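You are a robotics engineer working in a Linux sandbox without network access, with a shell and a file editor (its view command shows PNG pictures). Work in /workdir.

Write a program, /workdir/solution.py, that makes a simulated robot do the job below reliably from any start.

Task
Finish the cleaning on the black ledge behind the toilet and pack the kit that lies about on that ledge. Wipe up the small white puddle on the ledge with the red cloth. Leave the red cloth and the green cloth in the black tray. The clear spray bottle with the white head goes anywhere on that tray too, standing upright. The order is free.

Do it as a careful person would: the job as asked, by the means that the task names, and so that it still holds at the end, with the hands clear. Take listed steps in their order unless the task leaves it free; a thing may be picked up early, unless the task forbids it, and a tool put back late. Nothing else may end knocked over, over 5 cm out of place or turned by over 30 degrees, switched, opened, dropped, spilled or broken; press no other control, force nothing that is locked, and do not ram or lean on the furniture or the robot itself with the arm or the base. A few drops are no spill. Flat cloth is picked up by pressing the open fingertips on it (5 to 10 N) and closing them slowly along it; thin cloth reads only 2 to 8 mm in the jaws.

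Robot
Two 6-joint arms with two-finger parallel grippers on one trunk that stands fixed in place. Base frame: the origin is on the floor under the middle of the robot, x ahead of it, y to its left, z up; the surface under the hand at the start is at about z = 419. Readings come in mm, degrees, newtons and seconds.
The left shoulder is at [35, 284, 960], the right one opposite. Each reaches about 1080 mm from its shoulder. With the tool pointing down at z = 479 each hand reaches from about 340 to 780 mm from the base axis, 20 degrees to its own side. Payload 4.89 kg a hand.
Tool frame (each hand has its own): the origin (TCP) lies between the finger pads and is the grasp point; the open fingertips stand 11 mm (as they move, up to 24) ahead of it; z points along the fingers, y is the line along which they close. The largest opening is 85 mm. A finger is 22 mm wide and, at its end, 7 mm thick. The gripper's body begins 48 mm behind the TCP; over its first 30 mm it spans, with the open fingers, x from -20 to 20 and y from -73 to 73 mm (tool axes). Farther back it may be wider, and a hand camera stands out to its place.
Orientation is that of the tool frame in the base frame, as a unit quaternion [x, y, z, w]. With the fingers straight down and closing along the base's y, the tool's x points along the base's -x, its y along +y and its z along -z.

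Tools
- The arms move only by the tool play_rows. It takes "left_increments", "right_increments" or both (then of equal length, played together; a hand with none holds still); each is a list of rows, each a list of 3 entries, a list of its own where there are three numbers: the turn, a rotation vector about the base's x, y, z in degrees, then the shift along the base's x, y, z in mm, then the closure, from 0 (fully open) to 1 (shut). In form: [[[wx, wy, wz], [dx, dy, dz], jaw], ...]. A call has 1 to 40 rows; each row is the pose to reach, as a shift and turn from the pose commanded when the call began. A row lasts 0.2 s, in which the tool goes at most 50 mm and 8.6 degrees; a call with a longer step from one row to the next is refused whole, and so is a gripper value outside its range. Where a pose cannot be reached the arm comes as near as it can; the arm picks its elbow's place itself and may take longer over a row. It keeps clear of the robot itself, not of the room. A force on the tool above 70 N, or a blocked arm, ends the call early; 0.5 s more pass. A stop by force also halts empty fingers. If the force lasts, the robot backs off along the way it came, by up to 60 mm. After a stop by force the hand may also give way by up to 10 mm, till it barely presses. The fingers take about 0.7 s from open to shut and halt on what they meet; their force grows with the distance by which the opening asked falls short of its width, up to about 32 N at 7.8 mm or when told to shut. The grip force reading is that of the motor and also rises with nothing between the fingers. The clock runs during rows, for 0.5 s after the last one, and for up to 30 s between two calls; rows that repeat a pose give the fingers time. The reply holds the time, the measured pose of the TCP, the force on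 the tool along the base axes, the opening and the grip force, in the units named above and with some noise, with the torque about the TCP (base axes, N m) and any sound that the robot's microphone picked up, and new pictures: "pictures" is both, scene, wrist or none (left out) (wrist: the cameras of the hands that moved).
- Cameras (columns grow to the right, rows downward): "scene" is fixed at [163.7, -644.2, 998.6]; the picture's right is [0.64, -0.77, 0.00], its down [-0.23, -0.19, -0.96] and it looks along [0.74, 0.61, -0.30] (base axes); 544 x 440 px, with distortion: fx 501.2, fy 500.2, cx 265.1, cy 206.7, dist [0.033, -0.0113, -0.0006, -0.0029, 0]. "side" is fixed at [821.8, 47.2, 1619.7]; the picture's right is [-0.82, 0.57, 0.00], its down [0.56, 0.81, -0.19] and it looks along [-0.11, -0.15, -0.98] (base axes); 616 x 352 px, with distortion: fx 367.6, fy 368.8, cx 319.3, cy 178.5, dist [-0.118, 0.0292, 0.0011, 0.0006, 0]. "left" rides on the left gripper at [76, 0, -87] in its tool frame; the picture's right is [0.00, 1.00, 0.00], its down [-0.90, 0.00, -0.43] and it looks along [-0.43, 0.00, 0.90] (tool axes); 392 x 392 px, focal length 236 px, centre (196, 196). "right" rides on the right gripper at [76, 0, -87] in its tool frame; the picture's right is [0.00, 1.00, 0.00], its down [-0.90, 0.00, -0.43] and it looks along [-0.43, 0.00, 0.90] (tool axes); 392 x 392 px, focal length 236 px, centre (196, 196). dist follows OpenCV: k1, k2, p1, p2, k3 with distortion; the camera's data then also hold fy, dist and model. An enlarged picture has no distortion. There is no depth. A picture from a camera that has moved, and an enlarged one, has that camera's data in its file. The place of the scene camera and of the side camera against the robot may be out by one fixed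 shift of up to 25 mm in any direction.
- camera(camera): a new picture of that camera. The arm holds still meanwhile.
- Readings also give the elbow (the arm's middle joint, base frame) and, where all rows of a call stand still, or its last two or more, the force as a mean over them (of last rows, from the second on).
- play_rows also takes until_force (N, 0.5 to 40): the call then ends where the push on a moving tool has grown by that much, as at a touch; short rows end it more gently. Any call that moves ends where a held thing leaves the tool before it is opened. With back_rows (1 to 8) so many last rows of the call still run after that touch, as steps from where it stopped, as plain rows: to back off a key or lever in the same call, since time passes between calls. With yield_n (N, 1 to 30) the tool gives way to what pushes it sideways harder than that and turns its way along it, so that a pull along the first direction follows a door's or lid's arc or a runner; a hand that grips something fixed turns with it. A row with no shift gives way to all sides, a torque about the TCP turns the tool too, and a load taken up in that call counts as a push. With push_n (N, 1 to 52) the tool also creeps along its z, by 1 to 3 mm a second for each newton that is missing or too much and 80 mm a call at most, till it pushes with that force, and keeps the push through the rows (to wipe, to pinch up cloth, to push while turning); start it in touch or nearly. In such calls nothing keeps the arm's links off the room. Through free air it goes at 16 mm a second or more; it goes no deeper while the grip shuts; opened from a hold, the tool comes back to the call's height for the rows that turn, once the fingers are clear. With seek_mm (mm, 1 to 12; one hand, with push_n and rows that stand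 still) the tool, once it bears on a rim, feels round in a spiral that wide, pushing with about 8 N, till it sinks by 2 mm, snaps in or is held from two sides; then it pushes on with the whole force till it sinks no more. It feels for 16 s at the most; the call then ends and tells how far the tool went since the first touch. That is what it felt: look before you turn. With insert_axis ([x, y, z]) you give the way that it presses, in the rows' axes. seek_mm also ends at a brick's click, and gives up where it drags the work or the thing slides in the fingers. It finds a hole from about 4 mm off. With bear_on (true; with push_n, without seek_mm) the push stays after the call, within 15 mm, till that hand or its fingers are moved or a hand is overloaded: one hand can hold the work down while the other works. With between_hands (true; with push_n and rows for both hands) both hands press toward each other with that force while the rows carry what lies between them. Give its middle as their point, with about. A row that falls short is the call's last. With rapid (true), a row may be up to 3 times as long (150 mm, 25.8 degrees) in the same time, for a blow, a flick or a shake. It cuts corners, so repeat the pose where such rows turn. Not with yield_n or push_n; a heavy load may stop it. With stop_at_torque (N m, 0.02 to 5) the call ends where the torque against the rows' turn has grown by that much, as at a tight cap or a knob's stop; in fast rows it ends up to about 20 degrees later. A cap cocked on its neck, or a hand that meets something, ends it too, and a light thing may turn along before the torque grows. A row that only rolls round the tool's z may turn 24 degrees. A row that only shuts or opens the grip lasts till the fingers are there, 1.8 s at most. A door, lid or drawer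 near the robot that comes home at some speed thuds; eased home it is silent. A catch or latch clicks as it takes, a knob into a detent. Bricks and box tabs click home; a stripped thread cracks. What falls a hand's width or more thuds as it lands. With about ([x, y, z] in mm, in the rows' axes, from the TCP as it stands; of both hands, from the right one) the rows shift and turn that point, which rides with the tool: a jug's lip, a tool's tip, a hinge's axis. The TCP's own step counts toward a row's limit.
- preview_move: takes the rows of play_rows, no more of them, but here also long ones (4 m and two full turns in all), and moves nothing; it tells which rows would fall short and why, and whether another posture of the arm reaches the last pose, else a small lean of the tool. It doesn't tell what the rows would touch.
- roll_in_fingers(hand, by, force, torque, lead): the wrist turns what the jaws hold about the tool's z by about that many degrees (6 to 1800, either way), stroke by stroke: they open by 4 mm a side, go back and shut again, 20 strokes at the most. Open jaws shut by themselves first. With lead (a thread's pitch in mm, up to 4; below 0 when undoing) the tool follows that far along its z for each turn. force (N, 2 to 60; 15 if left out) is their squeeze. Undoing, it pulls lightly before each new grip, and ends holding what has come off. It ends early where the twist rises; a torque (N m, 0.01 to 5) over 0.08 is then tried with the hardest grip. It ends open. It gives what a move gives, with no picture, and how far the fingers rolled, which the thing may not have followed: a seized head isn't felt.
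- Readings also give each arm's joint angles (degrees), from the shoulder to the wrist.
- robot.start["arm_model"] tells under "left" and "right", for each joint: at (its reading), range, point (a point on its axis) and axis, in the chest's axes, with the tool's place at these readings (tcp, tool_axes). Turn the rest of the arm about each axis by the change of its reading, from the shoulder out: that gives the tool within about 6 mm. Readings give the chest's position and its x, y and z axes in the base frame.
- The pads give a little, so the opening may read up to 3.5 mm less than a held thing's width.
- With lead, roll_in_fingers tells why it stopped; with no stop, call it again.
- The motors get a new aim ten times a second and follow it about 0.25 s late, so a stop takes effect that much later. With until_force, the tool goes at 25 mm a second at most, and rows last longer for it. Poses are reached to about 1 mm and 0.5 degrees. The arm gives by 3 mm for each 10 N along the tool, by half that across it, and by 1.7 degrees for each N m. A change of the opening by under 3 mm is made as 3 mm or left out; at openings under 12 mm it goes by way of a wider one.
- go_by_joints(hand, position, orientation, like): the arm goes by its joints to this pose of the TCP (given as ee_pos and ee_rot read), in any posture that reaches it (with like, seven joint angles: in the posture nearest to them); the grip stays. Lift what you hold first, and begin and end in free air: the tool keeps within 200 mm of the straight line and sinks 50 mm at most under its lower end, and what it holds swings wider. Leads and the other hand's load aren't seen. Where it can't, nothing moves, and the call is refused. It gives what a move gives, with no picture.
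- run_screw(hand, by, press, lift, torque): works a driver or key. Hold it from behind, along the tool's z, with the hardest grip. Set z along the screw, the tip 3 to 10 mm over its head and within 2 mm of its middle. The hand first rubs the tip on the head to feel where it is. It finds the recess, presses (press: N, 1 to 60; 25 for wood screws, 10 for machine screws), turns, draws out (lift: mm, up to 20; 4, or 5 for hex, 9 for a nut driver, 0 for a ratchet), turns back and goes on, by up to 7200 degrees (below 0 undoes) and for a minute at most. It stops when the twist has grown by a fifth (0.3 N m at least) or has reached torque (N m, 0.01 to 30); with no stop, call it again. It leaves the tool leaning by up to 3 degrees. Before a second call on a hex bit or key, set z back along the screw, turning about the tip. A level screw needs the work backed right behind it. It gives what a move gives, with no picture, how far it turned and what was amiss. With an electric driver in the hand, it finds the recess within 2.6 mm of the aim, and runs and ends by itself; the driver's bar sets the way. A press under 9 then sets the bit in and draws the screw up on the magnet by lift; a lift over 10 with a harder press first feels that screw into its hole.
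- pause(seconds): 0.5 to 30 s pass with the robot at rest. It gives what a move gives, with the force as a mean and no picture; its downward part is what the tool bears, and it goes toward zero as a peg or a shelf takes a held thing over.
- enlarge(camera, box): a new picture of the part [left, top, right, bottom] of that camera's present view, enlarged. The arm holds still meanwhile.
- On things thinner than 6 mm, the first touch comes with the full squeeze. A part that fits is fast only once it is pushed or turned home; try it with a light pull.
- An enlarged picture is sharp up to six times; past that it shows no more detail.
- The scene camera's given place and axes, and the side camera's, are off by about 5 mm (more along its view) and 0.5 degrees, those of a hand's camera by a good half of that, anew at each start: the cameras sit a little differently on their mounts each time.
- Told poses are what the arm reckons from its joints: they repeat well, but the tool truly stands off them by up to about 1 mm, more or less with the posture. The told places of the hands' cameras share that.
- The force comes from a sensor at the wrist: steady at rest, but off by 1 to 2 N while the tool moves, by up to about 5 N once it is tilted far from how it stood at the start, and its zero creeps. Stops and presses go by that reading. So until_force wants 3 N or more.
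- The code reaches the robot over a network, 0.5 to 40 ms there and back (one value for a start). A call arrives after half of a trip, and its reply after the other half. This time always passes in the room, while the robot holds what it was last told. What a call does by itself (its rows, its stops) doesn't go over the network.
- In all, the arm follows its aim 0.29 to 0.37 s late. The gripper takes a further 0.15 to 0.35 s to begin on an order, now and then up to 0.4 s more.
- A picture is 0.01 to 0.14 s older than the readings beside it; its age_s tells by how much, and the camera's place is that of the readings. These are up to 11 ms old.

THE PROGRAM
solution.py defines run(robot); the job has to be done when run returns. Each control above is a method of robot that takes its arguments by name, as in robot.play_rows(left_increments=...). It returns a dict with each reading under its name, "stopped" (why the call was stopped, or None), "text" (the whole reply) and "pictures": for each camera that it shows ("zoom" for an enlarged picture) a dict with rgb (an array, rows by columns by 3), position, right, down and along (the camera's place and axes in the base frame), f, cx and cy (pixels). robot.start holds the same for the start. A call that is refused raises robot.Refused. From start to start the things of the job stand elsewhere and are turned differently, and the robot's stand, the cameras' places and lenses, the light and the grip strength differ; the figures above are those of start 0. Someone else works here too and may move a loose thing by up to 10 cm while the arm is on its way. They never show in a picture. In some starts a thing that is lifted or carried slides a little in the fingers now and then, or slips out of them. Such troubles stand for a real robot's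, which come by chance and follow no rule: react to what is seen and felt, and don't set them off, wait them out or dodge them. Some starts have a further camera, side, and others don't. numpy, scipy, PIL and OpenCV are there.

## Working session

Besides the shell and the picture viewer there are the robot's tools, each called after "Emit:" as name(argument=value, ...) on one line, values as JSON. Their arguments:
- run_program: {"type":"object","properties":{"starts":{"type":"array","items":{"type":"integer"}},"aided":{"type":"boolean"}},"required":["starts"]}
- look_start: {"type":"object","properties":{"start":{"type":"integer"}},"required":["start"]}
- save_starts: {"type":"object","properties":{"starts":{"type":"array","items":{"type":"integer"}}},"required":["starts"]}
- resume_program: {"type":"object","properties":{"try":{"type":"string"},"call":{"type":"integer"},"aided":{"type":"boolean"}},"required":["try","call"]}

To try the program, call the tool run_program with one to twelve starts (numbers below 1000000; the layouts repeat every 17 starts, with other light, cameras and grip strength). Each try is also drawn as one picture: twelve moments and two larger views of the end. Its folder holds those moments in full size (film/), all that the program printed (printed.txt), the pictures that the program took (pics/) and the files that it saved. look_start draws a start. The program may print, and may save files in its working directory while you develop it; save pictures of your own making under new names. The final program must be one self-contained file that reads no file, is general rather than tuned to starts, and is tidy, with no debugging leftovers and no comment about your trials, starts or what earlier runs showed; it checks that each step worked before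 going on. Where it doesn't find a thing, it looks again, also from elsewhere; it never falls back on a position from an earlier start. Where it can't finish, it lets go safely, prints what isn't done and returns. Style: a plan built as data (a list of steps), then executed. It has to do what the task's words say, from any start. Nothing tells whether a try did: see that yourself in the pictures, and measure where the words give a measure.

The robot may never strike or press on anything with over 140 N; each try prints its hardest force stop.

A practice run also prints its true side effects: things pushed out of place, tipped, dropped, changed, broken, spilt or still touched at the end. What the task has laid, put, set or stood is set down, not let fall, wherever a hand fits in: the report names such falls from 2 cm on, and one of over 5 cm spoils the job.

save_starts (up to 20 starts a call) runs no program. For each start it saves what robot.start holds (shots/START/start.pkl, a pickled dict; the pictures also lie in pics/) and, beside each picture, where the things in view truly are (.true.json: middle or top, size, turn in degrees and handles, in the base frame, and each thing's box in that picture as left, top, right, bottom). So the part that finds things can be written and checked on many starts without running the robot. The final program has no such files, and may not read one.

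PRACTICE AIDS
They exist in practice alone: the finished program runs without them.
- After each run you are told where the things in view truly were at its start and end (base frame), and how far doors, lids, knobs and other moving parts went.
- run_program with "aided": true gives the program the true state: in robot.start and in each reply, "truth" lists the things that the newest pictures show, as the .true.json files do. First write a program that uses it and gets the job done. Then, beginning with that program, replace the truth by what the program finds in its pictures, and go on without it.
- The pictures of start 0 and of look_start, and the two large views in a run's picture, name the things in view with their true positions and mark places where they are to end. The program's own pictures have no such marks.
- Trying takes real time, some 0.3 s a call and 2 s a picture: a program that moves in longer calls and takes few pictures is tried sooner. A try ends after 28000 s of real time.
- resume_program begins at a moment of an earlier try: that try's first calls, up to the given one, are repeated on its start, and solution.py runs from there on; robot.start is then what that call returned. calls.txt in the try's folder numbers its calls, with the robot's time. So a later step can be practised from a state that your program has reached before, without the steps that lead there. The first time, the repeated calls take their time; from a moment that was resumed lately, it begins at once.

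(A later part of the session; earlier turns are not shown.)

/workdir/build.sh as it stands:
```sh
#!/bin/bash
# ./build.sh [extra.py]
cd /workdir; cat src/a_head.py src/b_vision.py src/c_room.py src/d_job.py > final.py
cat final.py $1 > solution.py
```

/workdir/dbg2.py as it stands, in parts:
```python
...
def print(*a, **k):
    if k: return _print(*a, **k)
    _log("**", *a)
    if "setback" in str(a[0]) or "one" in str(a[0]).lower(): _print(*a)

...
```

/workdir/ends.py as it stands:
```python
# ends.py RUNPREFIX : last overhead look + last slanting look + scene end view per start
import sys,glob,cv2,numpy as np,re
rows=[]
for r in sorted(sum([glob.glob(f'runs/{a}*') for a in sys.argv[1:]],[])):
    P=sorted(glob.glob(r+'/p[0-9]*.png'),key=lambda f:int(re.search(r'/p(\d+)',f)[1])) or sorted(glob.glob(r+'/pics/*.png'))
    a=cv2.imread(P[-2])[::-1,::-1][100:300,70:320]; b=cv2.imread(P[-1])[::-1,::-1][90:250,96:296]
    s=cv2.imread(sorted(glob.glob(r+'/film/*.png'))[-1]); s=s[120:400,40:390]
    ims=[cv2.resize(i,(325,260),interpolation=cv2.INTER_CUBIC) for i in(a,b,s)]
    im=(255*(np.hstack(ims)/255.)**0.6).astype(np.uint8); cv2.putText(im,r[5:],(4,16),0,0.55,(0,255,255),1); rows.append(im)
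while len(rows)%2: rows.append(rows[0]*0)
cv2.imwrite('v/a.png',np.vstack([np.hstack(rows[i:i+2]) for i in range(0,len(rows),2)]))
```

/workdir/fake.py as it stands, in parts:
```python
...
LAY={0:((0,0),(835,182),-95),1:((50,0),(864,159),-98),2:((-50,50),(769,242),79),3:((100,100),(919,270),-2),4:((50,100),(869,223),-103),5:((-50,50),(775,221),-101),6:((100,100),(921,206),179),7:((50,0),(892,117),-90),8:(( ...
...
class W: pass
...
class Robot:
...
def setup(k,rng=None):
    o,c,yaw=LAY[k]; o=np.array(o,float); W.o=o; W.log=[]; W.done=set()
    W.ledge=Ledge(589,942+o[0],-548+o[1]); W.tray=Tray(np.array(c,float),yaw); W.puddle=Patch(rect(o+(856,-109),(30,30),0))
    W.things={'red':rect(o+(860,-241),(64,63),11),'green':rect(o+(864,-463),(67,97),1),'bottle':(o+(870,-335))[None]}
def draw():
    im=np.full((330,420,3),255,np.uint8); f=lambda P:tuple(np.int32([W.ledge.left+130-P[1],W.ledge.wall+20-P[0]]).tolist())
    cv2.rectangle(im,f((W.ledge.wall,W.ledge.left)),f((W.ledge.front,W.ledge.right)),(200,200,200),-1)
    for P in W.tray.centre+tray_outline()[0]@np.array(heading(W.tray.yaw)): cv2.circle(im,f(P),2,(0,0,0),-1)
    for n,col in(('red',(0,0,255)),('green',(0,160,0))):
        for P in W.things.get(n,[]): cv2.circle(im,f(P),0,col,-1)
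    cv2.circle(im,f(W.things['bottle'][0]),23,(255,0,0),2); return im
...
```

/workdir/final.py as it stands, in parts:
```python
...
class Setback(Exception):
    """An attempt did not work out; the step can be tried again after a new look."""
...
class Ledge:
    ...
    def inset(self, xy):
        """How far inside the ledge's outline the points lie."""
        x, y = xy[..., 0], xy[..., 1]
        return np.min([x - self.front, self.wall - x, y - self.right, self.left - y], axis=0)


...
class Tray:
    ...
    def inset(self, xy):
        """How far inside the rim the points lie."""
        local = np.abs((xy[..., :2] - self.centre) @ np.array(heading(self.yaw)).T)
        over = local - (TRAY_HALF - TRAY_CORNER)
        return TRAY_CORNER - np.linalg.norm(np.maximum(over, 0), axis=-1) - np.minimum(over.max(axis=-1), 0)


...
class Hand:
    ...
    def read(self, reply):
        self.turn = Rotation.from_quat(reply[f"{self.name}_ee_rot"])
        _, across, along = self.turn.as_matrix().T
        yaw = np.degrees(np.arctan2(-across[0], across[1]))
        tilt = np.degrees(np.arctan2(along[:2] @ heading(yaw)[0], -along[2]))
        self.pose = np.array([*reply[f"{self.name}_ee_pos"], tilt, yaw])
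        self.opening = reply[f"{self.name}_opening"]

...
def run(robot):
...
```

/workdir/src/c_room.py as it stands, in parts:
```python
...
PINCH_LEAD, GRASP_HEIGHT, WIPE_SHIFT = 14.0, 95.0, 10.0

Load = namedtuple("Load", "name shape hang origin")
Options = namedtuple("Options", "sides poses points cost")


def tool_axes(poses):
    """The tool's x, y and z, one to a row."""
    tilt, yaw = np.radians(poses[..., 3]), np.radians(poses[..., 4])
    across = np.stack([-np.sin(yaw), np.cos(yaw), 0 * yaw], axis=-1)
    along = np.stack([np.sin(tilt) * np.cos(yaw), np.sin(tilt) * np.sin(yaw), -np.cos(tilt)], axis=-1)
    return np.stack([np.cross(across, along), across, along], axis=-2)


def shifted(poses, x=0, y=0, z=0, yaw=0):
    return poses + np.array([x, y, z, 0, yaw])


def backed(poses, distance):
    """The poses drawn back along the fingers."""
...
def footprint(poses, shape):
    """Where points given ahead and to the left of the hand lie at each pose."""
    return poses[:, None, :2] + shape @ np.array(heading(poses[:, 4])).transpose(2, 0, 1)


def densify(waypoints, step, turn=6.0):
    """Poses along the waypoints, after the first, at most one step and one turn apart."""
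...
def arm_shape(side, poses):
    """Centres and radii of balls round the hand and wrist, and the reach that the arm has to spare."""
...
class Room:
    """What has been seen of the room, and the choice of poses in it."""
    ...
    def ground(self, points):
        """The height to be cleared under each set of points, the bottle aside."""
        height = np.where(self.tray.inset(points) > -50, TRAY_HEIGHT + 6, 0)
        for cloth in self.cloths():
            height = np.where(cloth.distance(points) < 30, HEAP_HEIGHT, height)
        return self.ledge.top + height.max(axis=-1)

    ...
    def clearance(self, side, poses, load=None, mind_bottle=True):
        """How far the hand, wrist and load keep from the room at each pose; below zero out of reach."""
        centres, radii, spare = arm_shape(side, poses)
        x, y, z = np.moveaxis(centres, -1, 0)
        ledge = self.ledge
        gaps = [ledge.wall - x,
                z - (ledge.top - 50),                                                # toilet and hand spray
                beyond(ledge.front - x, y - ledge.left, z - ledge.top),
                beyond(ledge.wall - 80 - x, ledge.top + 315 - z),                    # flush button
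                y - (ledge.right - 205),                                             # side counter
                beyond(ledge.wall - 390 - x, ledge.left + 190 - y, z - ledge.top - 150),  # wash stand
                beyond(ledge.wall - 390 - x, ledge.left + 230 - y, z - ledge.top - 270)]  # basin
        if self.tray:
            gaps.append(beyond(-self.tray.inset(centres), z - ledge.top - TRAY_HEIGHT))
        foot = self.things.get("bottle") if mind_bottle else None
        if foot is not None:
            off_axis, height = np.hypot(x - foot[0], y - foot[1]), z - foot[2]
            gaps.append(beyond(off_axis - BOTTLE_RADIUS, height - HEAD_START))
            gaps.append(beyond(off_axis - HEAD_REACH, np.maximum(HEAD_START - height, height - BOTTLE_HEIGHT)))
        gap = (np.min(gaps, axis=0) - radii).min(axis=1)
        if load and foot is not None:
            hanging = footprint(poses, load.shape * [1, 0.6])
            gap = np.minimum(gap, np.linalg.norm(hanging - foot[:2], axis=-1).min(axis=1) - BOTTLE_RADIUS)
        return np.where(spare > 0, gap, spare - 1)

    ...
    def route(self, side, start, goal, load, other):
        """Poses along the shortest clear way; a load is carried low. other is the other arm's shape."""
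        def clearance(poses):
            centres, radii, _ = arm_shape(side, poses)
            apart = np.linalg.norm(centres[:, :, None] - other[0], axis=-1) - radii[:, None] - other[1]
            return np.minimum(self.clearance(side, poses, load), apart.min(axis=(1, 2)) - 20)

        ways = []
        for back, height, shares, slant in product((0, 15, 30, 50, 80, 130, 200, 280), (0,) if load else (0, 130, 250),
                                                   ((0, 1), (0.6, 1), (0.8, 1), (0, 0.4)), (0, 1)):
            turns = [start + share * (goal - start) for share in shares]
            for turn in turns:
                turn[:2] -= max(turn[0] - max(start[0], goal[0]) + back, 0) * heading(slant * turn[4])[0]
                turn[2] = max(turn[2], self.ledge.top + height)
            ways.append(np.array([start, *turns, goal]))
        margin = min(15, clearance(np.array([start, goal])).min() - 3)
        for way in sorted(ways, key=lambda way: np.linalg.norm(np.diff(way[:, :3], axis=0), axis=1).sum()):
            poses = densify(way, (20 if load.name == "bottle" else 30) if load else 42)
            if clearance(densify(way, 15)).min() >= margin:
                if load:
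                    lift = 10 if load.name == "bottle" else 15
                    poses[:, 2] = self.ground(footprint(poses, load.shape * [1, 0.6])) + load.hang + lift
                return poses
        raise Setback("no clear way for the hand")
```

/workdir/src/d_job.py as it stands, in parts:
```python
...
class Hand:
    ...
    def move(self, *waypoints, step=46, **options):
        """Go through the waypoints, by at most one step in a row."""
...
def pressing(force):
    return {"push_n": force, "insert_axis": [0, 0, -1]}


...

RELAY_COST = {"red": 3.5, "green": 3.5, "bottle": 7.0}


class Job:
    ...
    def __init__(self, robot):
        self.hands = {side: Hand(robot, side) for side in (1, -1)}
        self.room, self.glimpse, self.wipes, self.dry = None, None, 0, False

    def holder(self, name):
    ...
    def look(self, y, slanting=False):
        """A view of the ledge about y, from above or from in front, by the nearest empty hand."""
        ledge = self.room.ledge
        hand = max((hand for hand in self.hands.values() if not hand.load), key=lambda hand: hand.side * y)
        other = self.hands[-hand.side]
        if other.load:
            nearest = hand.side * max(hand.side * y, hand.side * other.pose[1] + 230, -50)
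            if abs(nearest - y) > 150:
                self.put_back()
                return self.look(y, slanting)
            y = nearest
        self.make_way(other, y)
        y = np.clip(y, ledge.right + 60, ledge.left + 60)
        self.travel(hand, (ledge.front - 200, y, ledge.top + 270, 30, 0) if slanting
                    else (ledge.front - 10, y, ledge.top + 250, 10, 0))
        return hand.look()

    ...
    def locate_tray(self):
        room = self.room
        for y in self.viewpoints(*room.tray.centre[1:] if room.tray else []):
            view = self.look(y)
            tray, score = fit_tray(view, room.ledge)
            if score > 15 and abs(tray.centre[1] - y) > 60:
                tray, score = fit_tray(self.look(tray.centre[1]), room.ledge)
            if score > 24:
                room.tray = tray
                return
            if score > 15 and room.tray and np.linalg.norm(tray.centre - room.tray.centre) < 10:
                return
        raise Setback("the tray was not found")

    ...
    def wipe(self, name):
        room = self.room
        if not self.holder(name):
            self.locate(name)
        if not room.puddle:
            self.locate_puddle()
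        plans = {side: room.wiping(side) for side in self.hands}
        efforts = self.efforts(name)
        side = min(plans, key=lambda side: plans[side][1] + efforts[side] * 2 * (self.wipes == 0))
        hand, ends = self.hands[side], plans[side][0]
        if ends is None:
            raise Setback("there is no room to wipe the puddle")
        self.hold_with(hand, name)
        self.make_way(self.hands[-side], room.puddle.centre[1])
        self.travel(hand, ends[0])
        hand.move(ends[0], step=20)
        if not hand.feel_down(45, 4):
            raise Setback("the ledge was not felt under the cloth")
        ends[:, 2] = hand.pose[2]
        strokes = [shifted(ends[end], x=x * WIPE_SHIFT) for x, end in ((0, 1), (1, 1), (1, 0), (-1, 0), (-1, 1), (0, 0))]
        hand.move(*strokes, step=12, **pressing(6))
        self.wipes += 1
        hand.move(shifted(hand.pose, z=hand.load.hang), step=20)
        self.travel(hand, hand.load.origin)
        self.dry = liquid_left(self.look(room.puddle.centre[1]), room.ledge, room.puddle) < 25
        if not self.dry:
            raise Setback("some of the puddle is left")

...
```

View /workdir/runs/010_start58/film.png

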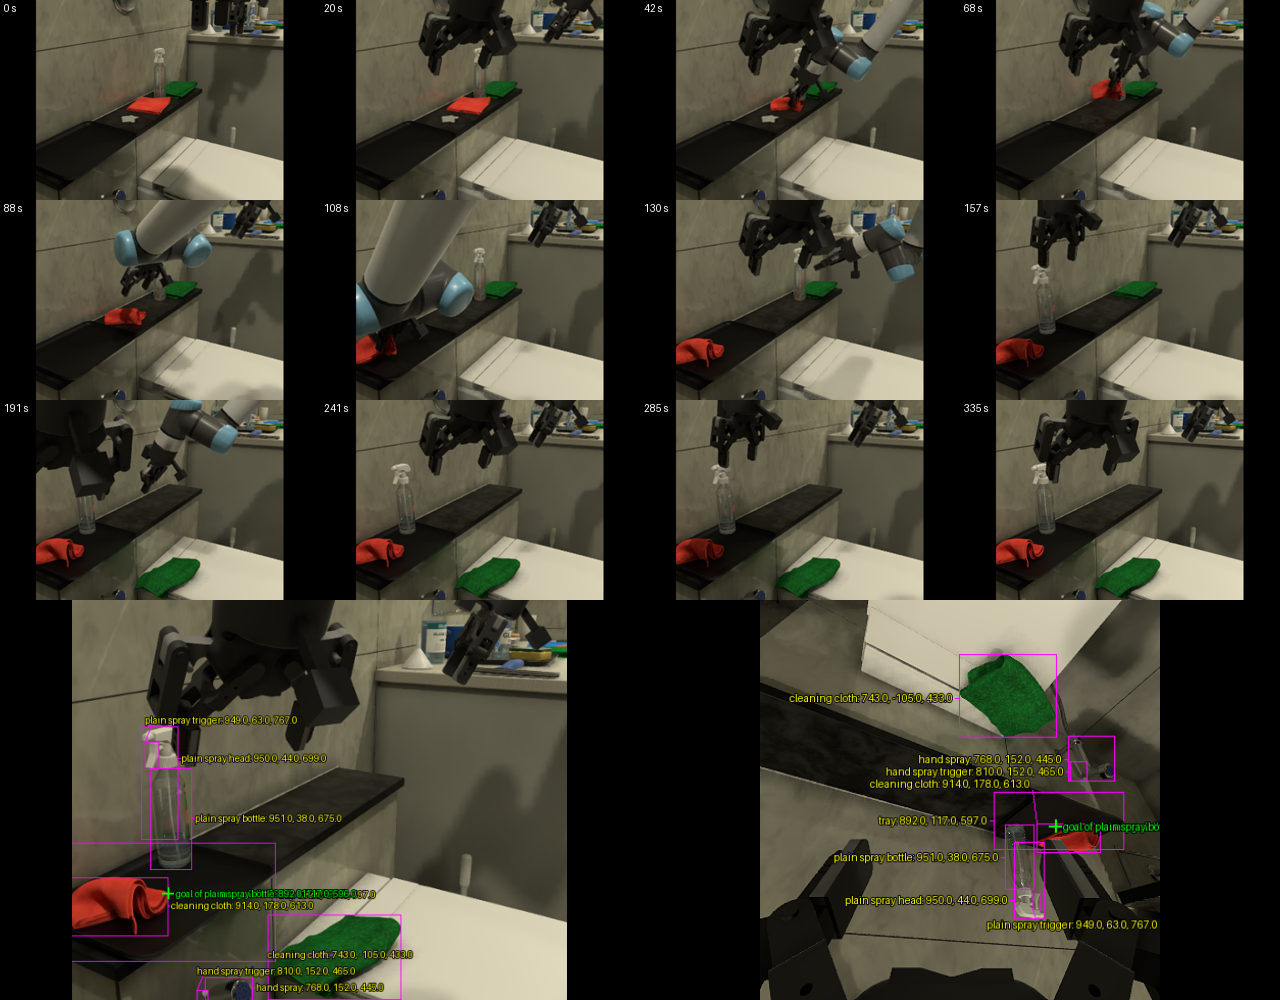

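```bash
cd /workdir; python3 ends.py 010; grep -h liquid_left runs/010_*/log.txt | cut -c8- | tr '\n' ' '; grep -c "" runs/010_*/log.txt | tr '\n' ' '; grep -h "out of reach\|REFUSED\|sound" runs/010_*/log.txt | cut -c1-300 | head
```

```text
    liquid_left  0     liquid_left  0     liquid_left  0     liquid_left  0     liquid_left  0     liquid_left  0     liquid_left  0     liquid_left  0     liquid_left  0     liquid_left  0     liquid_left  0     liquid_left  0 runs/010_start53/log.txt:175 runs/010_start54/log.txt:255 runs/010_start55/log.txt:212 runs/010_start56/log.txt:378 runs/010_start57/log.txt:193 runs/010_start58/log.txt:311 runs/010_start59/log.txt:174 runs/010_start60/log.txt:176 runs/010_start61/log.txt:177 runs/010_start62/log.txt:179 runs/010_start63/log.txt:156 runs/010_start67/log.txt:226 
```

View /workdir/v/a.png

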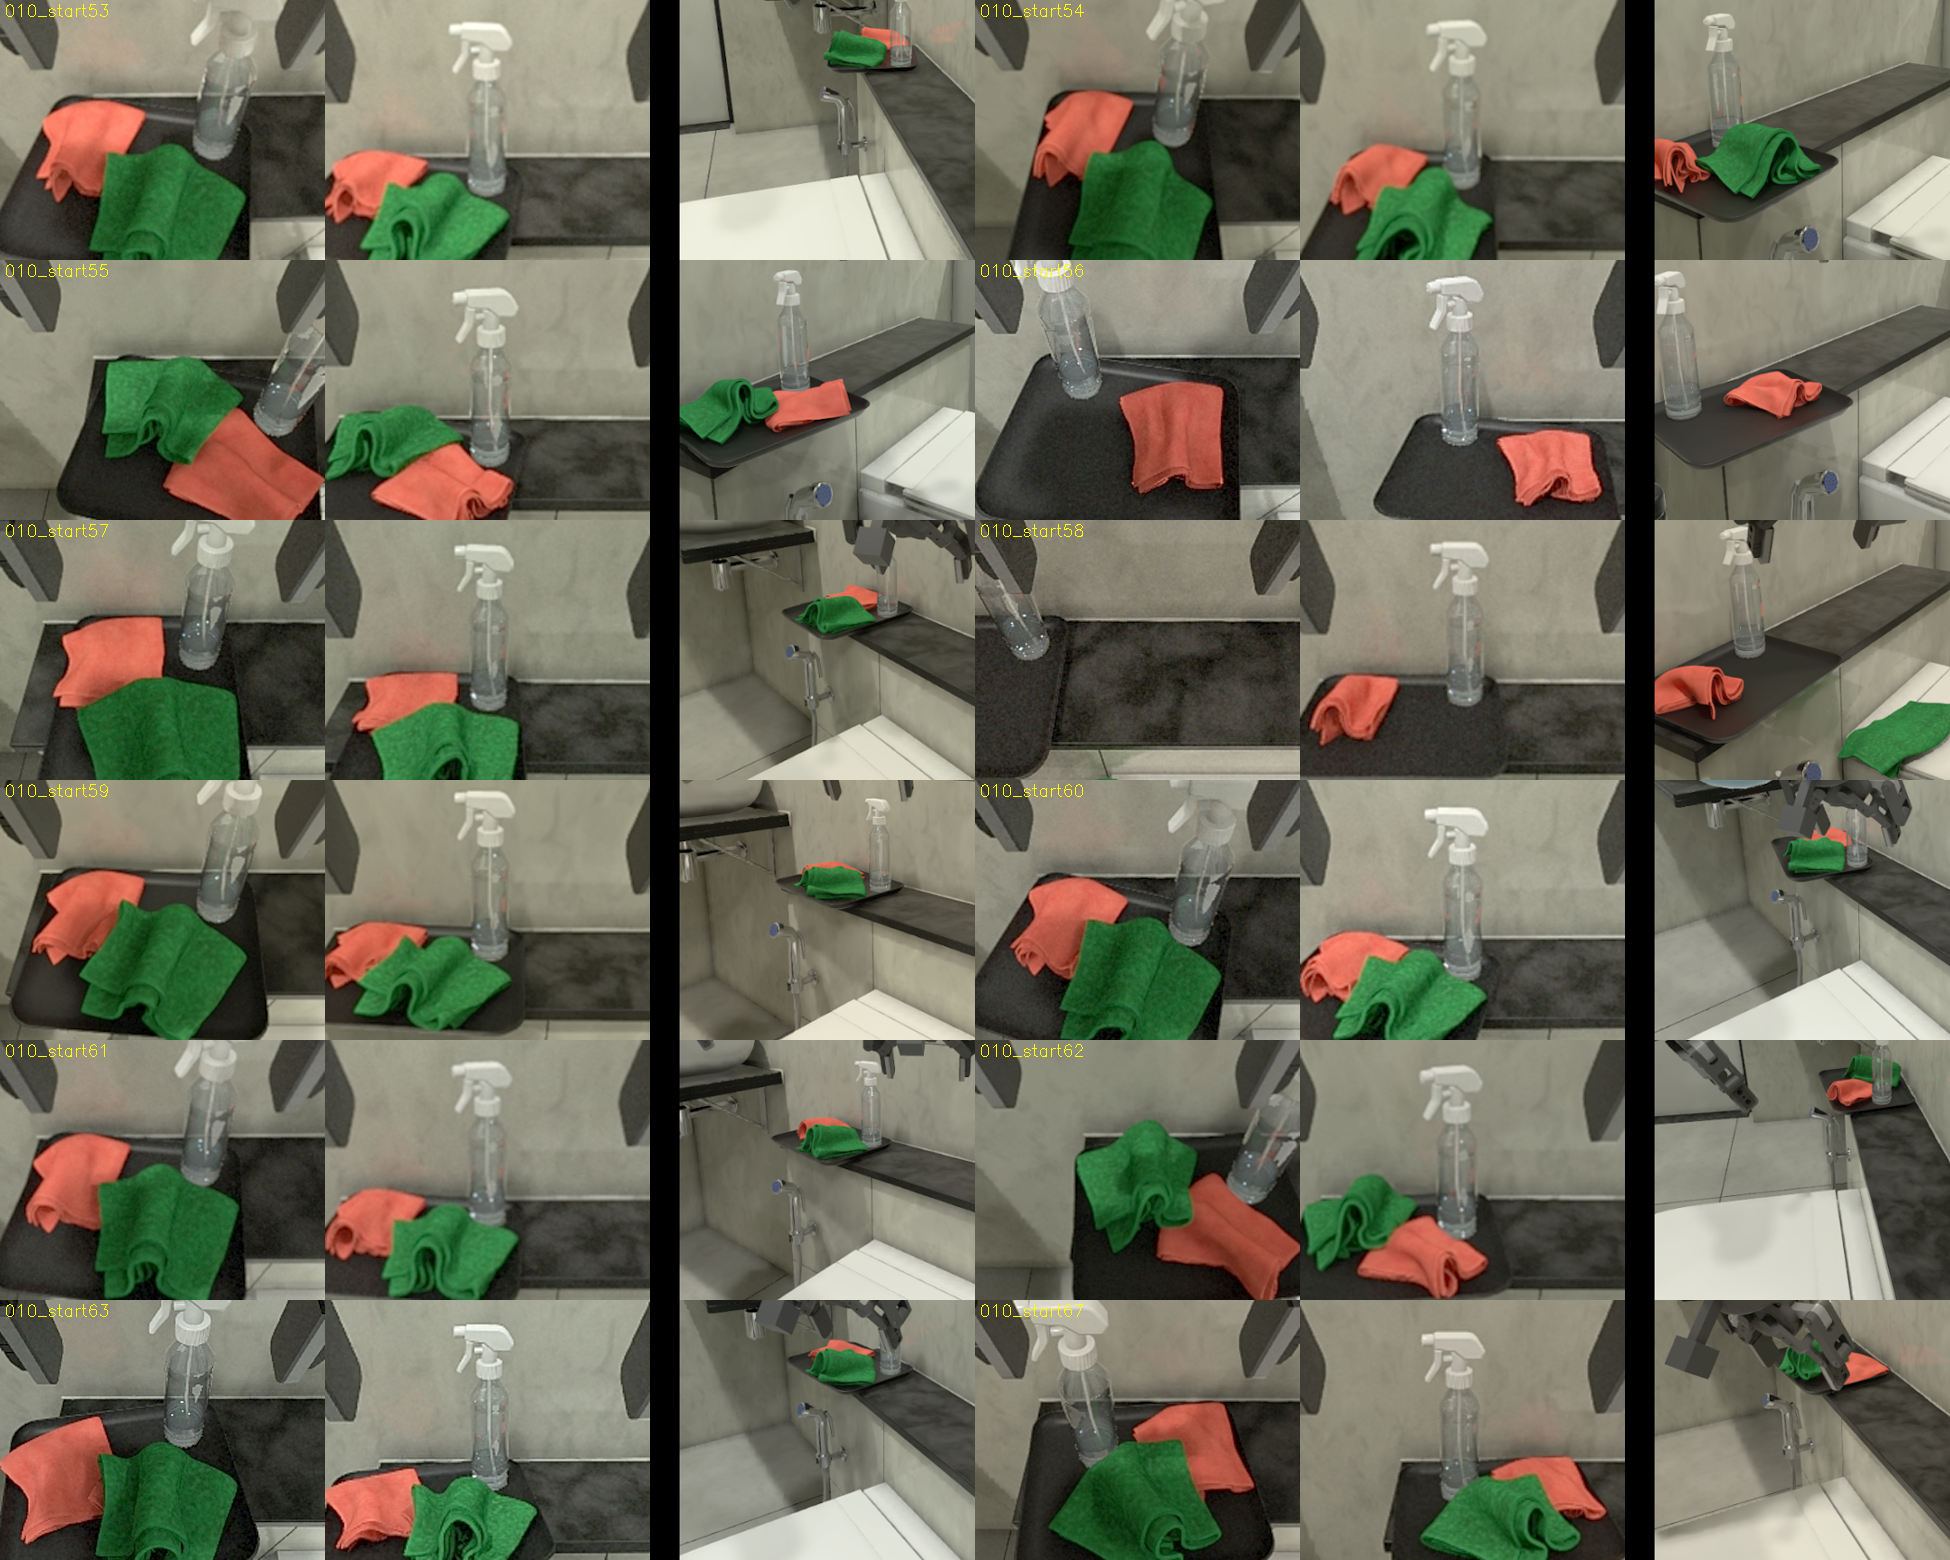

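```bash
cd /workdir; cat > expo.py <<'E'
import sys,builtins
exec(open('fake.py').read().split("if __name__")[0])
_r=Room.route; PATHS=[]
def route(s,side,a,b,l,o):
    P=_r(s,side,a,b,l,o)
    if l:
        D=densify([a,*P],5); M=footprint(D,l.shape).mean(1); ins=np.maximum(s.ledge.inset(M),s.tray.inset(M))
        PATHS.append((l.name,M,5*np.sum(ins<40),5*len(D),s.clearance(side,D,l).min(),arm_shape(side,D)[2].min()))
    return P
Room.route=route
ims=[];tot=np.zeros(2)
for k in LAY:
    setup(k); r=Robot(); PATHS.clear(); print=lambda s:builtins.print(s) if 'setback' in s or 'DONE' in s else 0
    run(r); im=draw()
    for n,M,*_ in PATHS: cv2.polylines(im,[np.int32([W.ledge.left+130-M[:,1],W.ledge.wall+20-M[:,0]]).T.copy()],False,{'red':(0,0,160),'green':(0,70,0),'bottle':(255,0,0)}[n],2)
    ims.append(im); tot+=np.sum([p[2:4] for p in PATHS],0)
    builtins.print(k,' '.join(f'{n[0]}:{e}/{L} c{c:.0f} s{s:.0f}' for n,M,e,L,c,s in PATHS if L>200))
builtins.print(tot)
cv2.imwrite('v/a.png',np.vstack([np.hstack(ims[i:i+4]) for i in range(0,len(ims),4)]))
E
sed -i 's/im=np.full((330,420,3)/im=np.full((300,600,3)/' fake.py
python3 expo.py | tail -17
python3 - <<'E'
def edit(p,pairs):
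    s=open(p).read()
    for a,b in pairs:
        assert s.count(a)==1,(s.count(a),a); s=s.replace(a,b)
    open(p,'w').write(s)
edit('src/c_room.py',[('''            poses = densify(way, (20 if load.name == "bottle" else 30) if load else 42)
            if clearance(densify(way, 15)).min() >= margin:
                if load:
                    lift = 10 if load.name == "bottle" else 15
                    poses[:, 2] = self.ground(footprint(poses, load.shape * [1, 0.6])) + load.hang + lift
                return poses
        raise Setback("no clear way for the hand")
''','''            if clearance(densify(way, 15)).min() >= margin:
                return self.carrying(side, way, load, clearance) if load else densify(way, 42)
        raise Setback("no clear way for the hand")

    def carrying(self, side, way, load, clearance):
        """Poses along the way that keep the load low and back from the edge, so that a slip does no harm."""
        step, lift = (20, 10) if load.name == "bottle" else (30, 15)

        def low(poses):
            heights = self.ground(footprint(poses, load.hanging)) + load.hang + lift
            return np.column_stack([poses[:, :2], heights, poses[:, 3:]])

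        poses = densify(way, step)
        leeway = np.zeros(len(poses))
        for shift in range(10, 151, 10):
            tried = low(shifted(poses, x=shift))
            wanted = footprint(tried, load.hanging)[..., 0].mean(axis=1) < self.ledge.front + 75
            possible = (clearance(tried) > 20) & (arm_shape(side, tried)[2] > 15)
            leeway[wanted & possible & (leeway == shift - 10)] = shift
        leeway[-1] = 0
        along = step * np.arange(len(poses))
        poses[:, 0] += (leeway + np.abs(along[:, None] - along)).min(axis=1)
        return low(poses)
'''),
('''"""Poses along the shortest clear way; a load is carried low. other is the other arm's shape."""''','''"""Poses along the shortest clear way; other is the other arm's shape."""'''),
('''            hanging = footprint(poses, load.shape * [1, 0.6])
''','''            hanging = footprint(poses, load.hanging)
'''),
('''Load = namedtuple("Load", "name shape hang origin")
Options = namedtuple("Options", "sides poses points cost")
''','''Options = namedtuple("Options", "sides poses points cost")


@dataclass(frozen=True)
class Load:
    """A held thing: what it covers once put down, how far it hangs below the hand, and where it was taken."""
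    name: str
    shape: np.ndarray
    hang: float
    origin: np.ndarray

    @property
    def hanging(self):
        """What it covers while it is carried."""
        return self.shape * [1, 0.6]
''')])
E
python3 expo.py | tail -17
```

```text
0 r:0/245 c15 s118 r:0/315 c27 s80 b:0/450 c30 s52 g:260/685 c3 s45
1 r:0/220 c15 s92 r:0/315 c48 s45 b:0/455 c46 s37 g:465/705 c0 s46
2 r:0/405 c15 s50 b:15/630 c26 s10 g:260/750 c14 s29
3 r:0/340 c46 s37 b:0/260 c55 s50 b:0/230 c48 s62 g:0/390 c48 s27 g:175/330 c16 s47
4 r:105/370 c15 s44 b:0/390 c55 s32 g:0/360 c46 s74 g:485/625 c34 s65
5 r:0/375 c15 s53 b:0/615 c26 s10 g:165/745 c11 s33
6 b:0/260 c55 s50 b:0/330 c32 s62 g:0/395 c48 s32 g:45/265 c29 s41
7 r:0/315 c53 s33 b:0/390 c26 s42 g:240/645 c7 s50
8 r:0/285 c56 s32 b:0/395 c35 s41 g:245/615 c3 s61
9 r:0/315 c53 s86 b:0/435 c55 s51 g:460/705 c0 s43
10 r:0/310 c60 s50 b:0/400 c29 s28 g:240/610 c1 s34
11 r:35/370 c15 s34 b:0/410 c39 s18 g:0/390 c47 s70 g:455/595 c18 s70
13 r:0/430 c15 s13 b:0/370 c55 s51 g:430/645 c2 s74
14 r:0/310 c67 s29 b:0/280 c55 s65 g:80/595 c1 s18
15 r:0/460 c15 s17 b:0/390 c32 s75 g:240/650 c8 s88
16 r:0/220 c64 s37 b:0/225 c55 s50 b:0/410 c47 s63 g:0/360 c48 s27 g:0/325 c3 s46
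[ 4400. 28575.]
0 r:0/245 c15 s118 r:0/315 c27 s80 b:0/450 c30 s52 g:110/715 c3 s45
1 r:0/220 c15 s92 r:0/315 c48 s45 b:0/455 c46 s37 g:135/735 c0 s46
2 r:0/410 c15 s43 b:15/630 c26 s10 g:0/780 c14 s29
3 r:0/340 c46 s37 b:0/265 c55 s49 b:0/235 c48 s57 g:0/390 c48 s27 g:145/350 c14 s45
4 r:0/405 c15 s18 b:0/390 c55 s32 g:0/360 c46 s74 g:270/505 c20 s63
5 r:0/385 c15 s46 b:0/615 c26 s10 g:0/760 c11 s33
6 b:0/265 c55 s49 b:0/335 c32 s57 g:0/395 c48 s32 g:0/290 c20 s41
7 r:0/315 c53 s33 b:0/390 c26 s42 g:95/670 c7 s50
8 r:0/285 c56 s32 b:0/395 c35 s41 g:115/645 c3 s61
9 r:0/315 c53 s86 b:0/435 c55 s51 g:155/745 c0 s43
10 r:0/310 c60 s50 b:0/400 c29 s28 g:110/640 c1 s34
11 r:0/395 c15 s23 b:0/410 c39 s18 g:0/390 c47 s70 g:250/470 c18 s68
13 r:0/440 c15 s13 b:0/370 c55 s51 g:160/670 c2 s74
14 r:0/310 c67 s29 b:0/290 c55 s63 g:25/620 c1 s18
15 r:0/460 c15 s17 b:0/390 c32 s75 g:110/670 c8 s88
16 r:0/220 c64 s37 b:0/230 c55 s46 b:0/420 c47 s59 g:0/360 c48 s27 g:0/345 c3 s46
[ 1695. 28830.]
```

View /workdir/v/a.png

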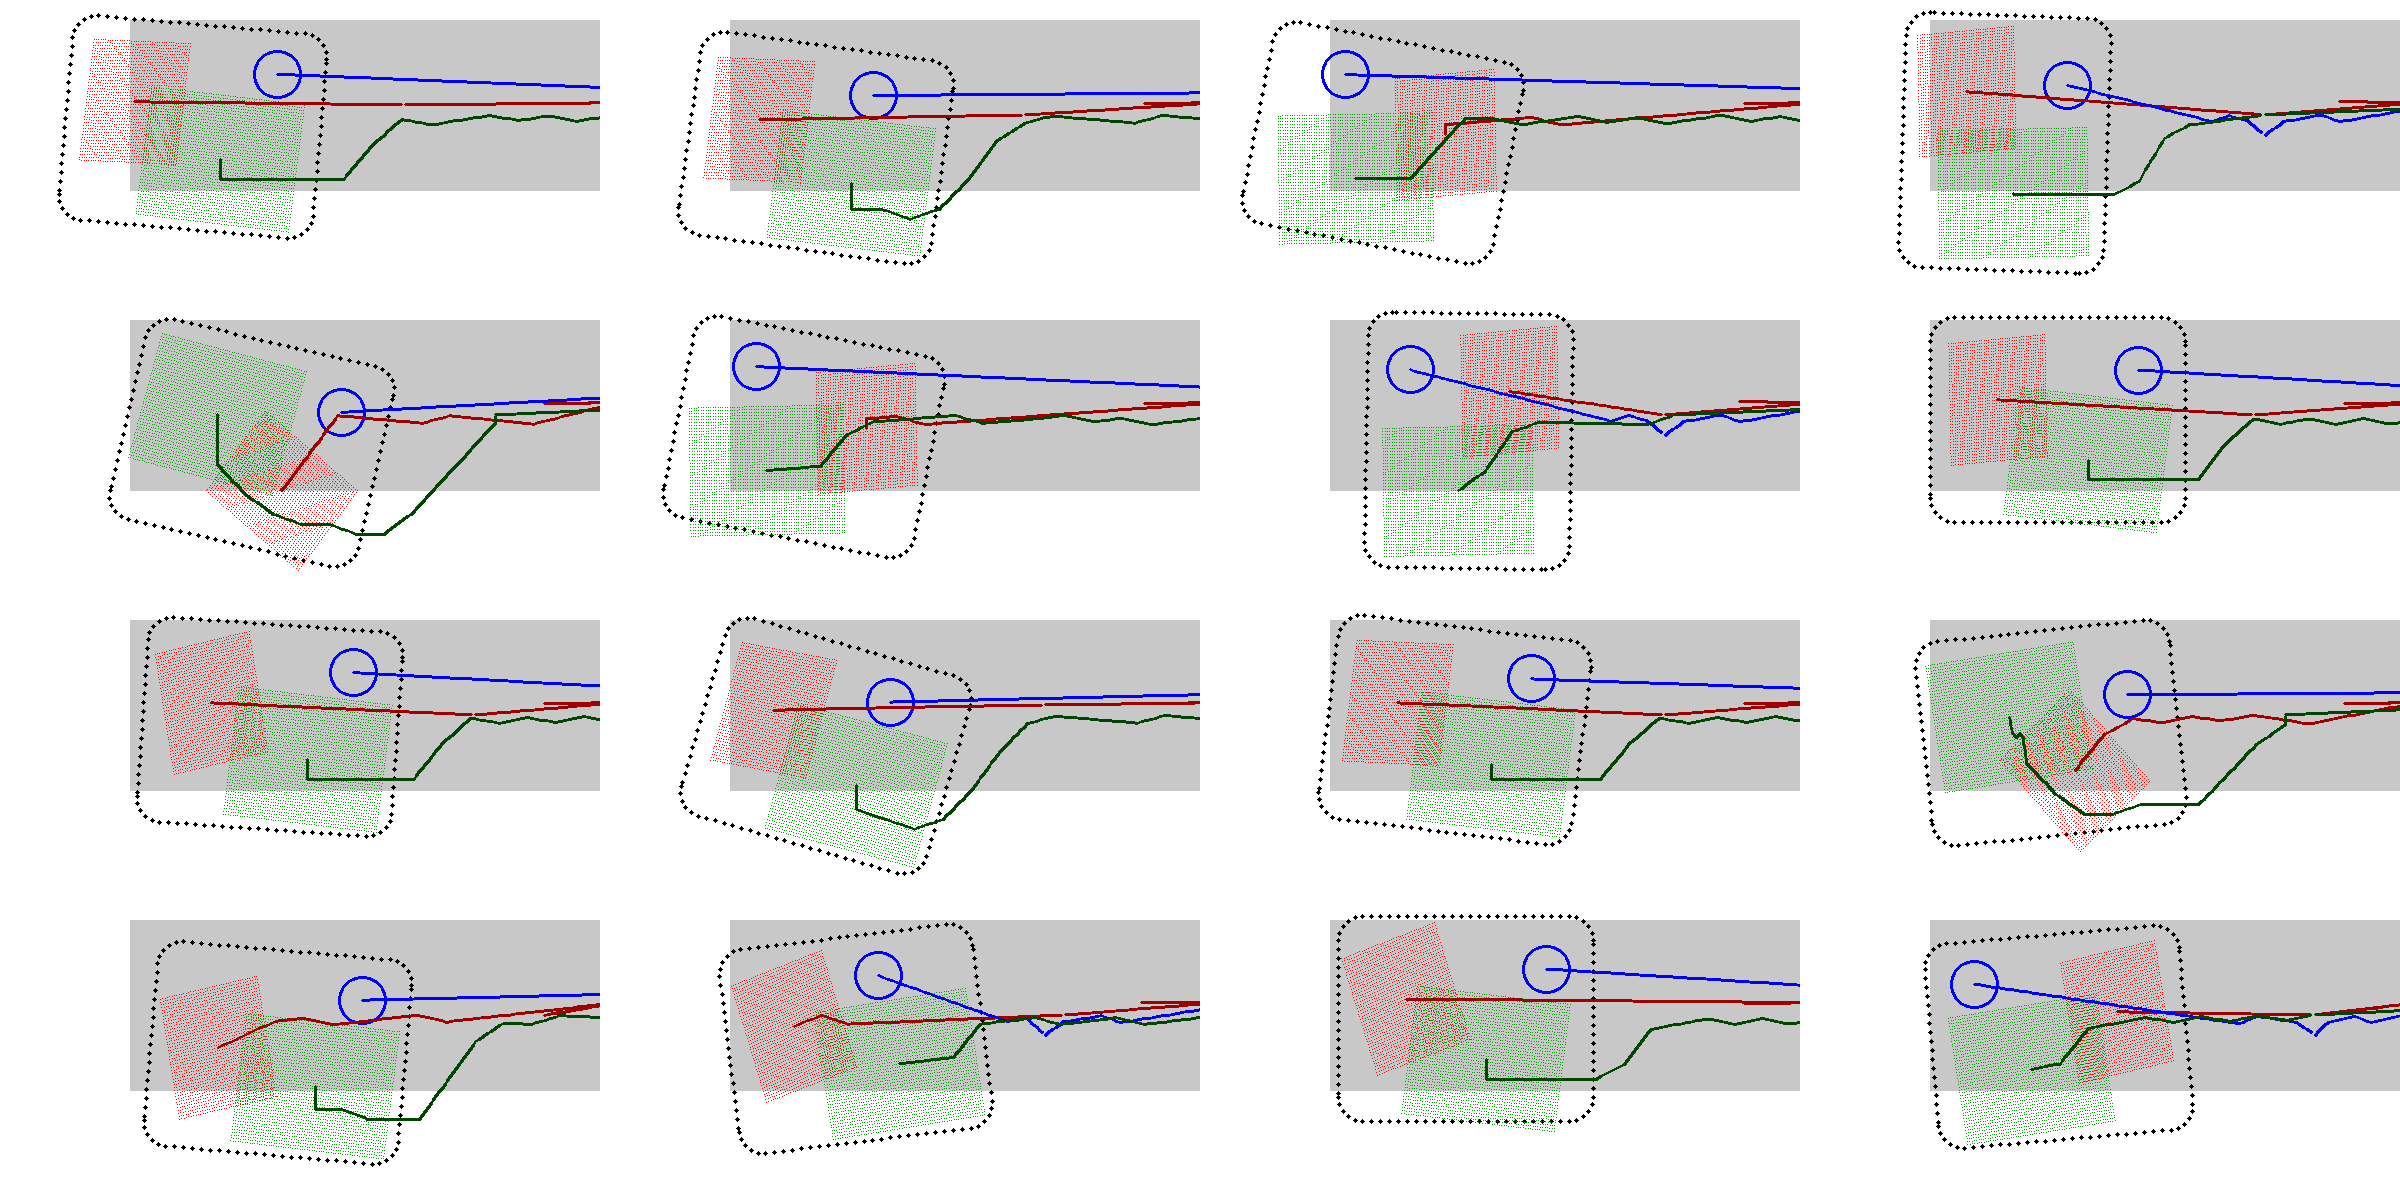

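```bash
cd /workdir; python3 - <<'E'
def edit(p,pairs):
    s=open(p).read()
    for a,b in pairs:
        assert s.count(a)==1,(s.count(a),a); s=s.replace(a,b)
    open(p,'w').write(s)
edit('src/c_room.py',[('''        leeway = np.zeros(len(poses))
        for shift in range(10, 151, 10):
            tried = low(shifted(poses, x=shift))
            wanted = footprint(tried, load.hanging)[..., 0].mean(axis=1) < self.ledge.front + 75
            possible = (clearance(tried) > 20) & (arm_shape(side, tried)[2] > 15)
            leeway[wanted & possible & (leeway == shift - 10)] = shift
        leeway[-1] = 0
        along = step * np.arange(len(poses))
        poses[:, 0] += (leeway + np.abs(along[:, None] - along)).min(axis=1)
        return low(poses)
''','''        leeway = np.zeros(len(poses))
        for shift in range(10, 151, 10):
            tried = low(shifted(poses, x=shift))
            leeway[(leeway == shift - 10) & (clearance(tried) > 20) & (arm_shape(side, tried)[2] > 15)] = shift
        leeway[-1] = 0
        wanted = self.ledge.front + 70 - footprint(poses, load.hanging)[..., 0].mean(axis=1)
        along = step * np.arange(len(poses))
        poses[:, 0] += np.clip(wanted, 0, (leeway + np.abs(along[:, None] - along)).min(axis=1))
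        return low(poses)
''')])
edit('src/d_job.py',[('''        strokes = [shifted(ends[end], x=x * WIPE_SHIFT) for x, end in ((0, 1), (1, 1), (1, 0), (-1, 0), (-1, 1), (0, 0))]
        hand.move(*strokes, step=12, **pressing(6))
''','''        hand.move(*[shifted(ends[end], x=lane * WIPE_SHIFT) for lane, end in WIPE_STROKES], step=12, **pressing(6))
'''),
('''RELAY_COST = {"red": 3.5, "green": 3.5, "bottle": 7.0}
''','''RELAY_COST = {"red": 3.5, "green": 3.5, "bottle": 7.0}  # of passing a thing to the other hand by way of the ledge
WIPE_STROKES = [(0, 1), (1, 1), (1, 0), (-1, 0), (-1, 1), (0, 0)]  # the lane, and which end of it
'''),
('''        self.room, self.glimpse, self.wipes, self.dry = None, None, 0, False
''','''        self.room = None
        self.glimpse = None  # the tray as it last looked from the side
        self.wipes, self.dry = 0, False
'''),
('''        """A view of the ledge about y, from above or from in front, by the nearest empty hand."""
''','''        """A view of the ledge about y, from above or from in front, by the nearest empty hand.

        If the other hand bars the view with its load, it puts that back first.
        """
'''),
('''            if score > 15 and room.tray and np.linalg.norm(tray.centre - room.tray.centre) < 10:
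                return
''','''            if score > 15 and room.tray and np.linalg.norm(tray.centre - room.tray.centre) < 10:
                return  # partly hidden, but where it was
'''),
])
E
python3 expo.py | tail -3; export OMP_NUM_THREADS=1; for i in 0 1; do timeout 500 python3 fuzz.py $((200+i*70)) $((270+i*70)) > /tmp/fz$i.txt 2>&1 & done; wait; cat /tmp/fz[01].txt | cut -c1-420; ./build.sh; python3 -m pyflakes solution.py; awk 'length>120' solution.py; wc -l solution.py
```

```text
15 r:0/460 c15 s17 b:0/390 c32 s75 g:110/670 c8 s88
16 r:0/220 c64 s37 b:0/230 c55 s45 b:0/415 c47 s57 g:0/360 c48 s27 g:0/345 c3 s46
[ 1695. 28755.]
220 lay 13 True ['MOVED tray [ 8. 83.]'] [('some of the puddle is left', 1), ('the tray is no longer where it was', 1), ('no free place on the ledge is within reach of both hands', 4)]
256 lay 7 True ['MOVED tray [-41.  67.]'] [('some of the puddle is left', 2), ('the tray is no longer where it was', 1)]
257 lay 13 True ['SLIP red [814. 157.]', 'MOVED tray [13. 42.]'] [('the red cloth slipped out of the fingers', 1), ('the green cloth did not end up within the tray', 5)]
Counter({(True, True): 70})
302 lay 13 True ['MOVED tray [-7. 75.]'] [('the tray is no longer where it was', 1), ('no free place on the ledge is within reach of both hands', 4)]
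315 lay 10 True ['SLIP red [ 859. -187.]', 'MOVED bottle [24. 70.]'] [('the red cloth slipped out of the fingers', 1), ('some of the puddle is left', 4)]
316 lay 0 True ['MOVED tray [-45. -27.]'] [('some of the puddle is left', 2), ('the tray is no longer where it was', 1)]
Counter({(True, True): 70})
1124 solution.py
python3.13: No module named pyflakes
```

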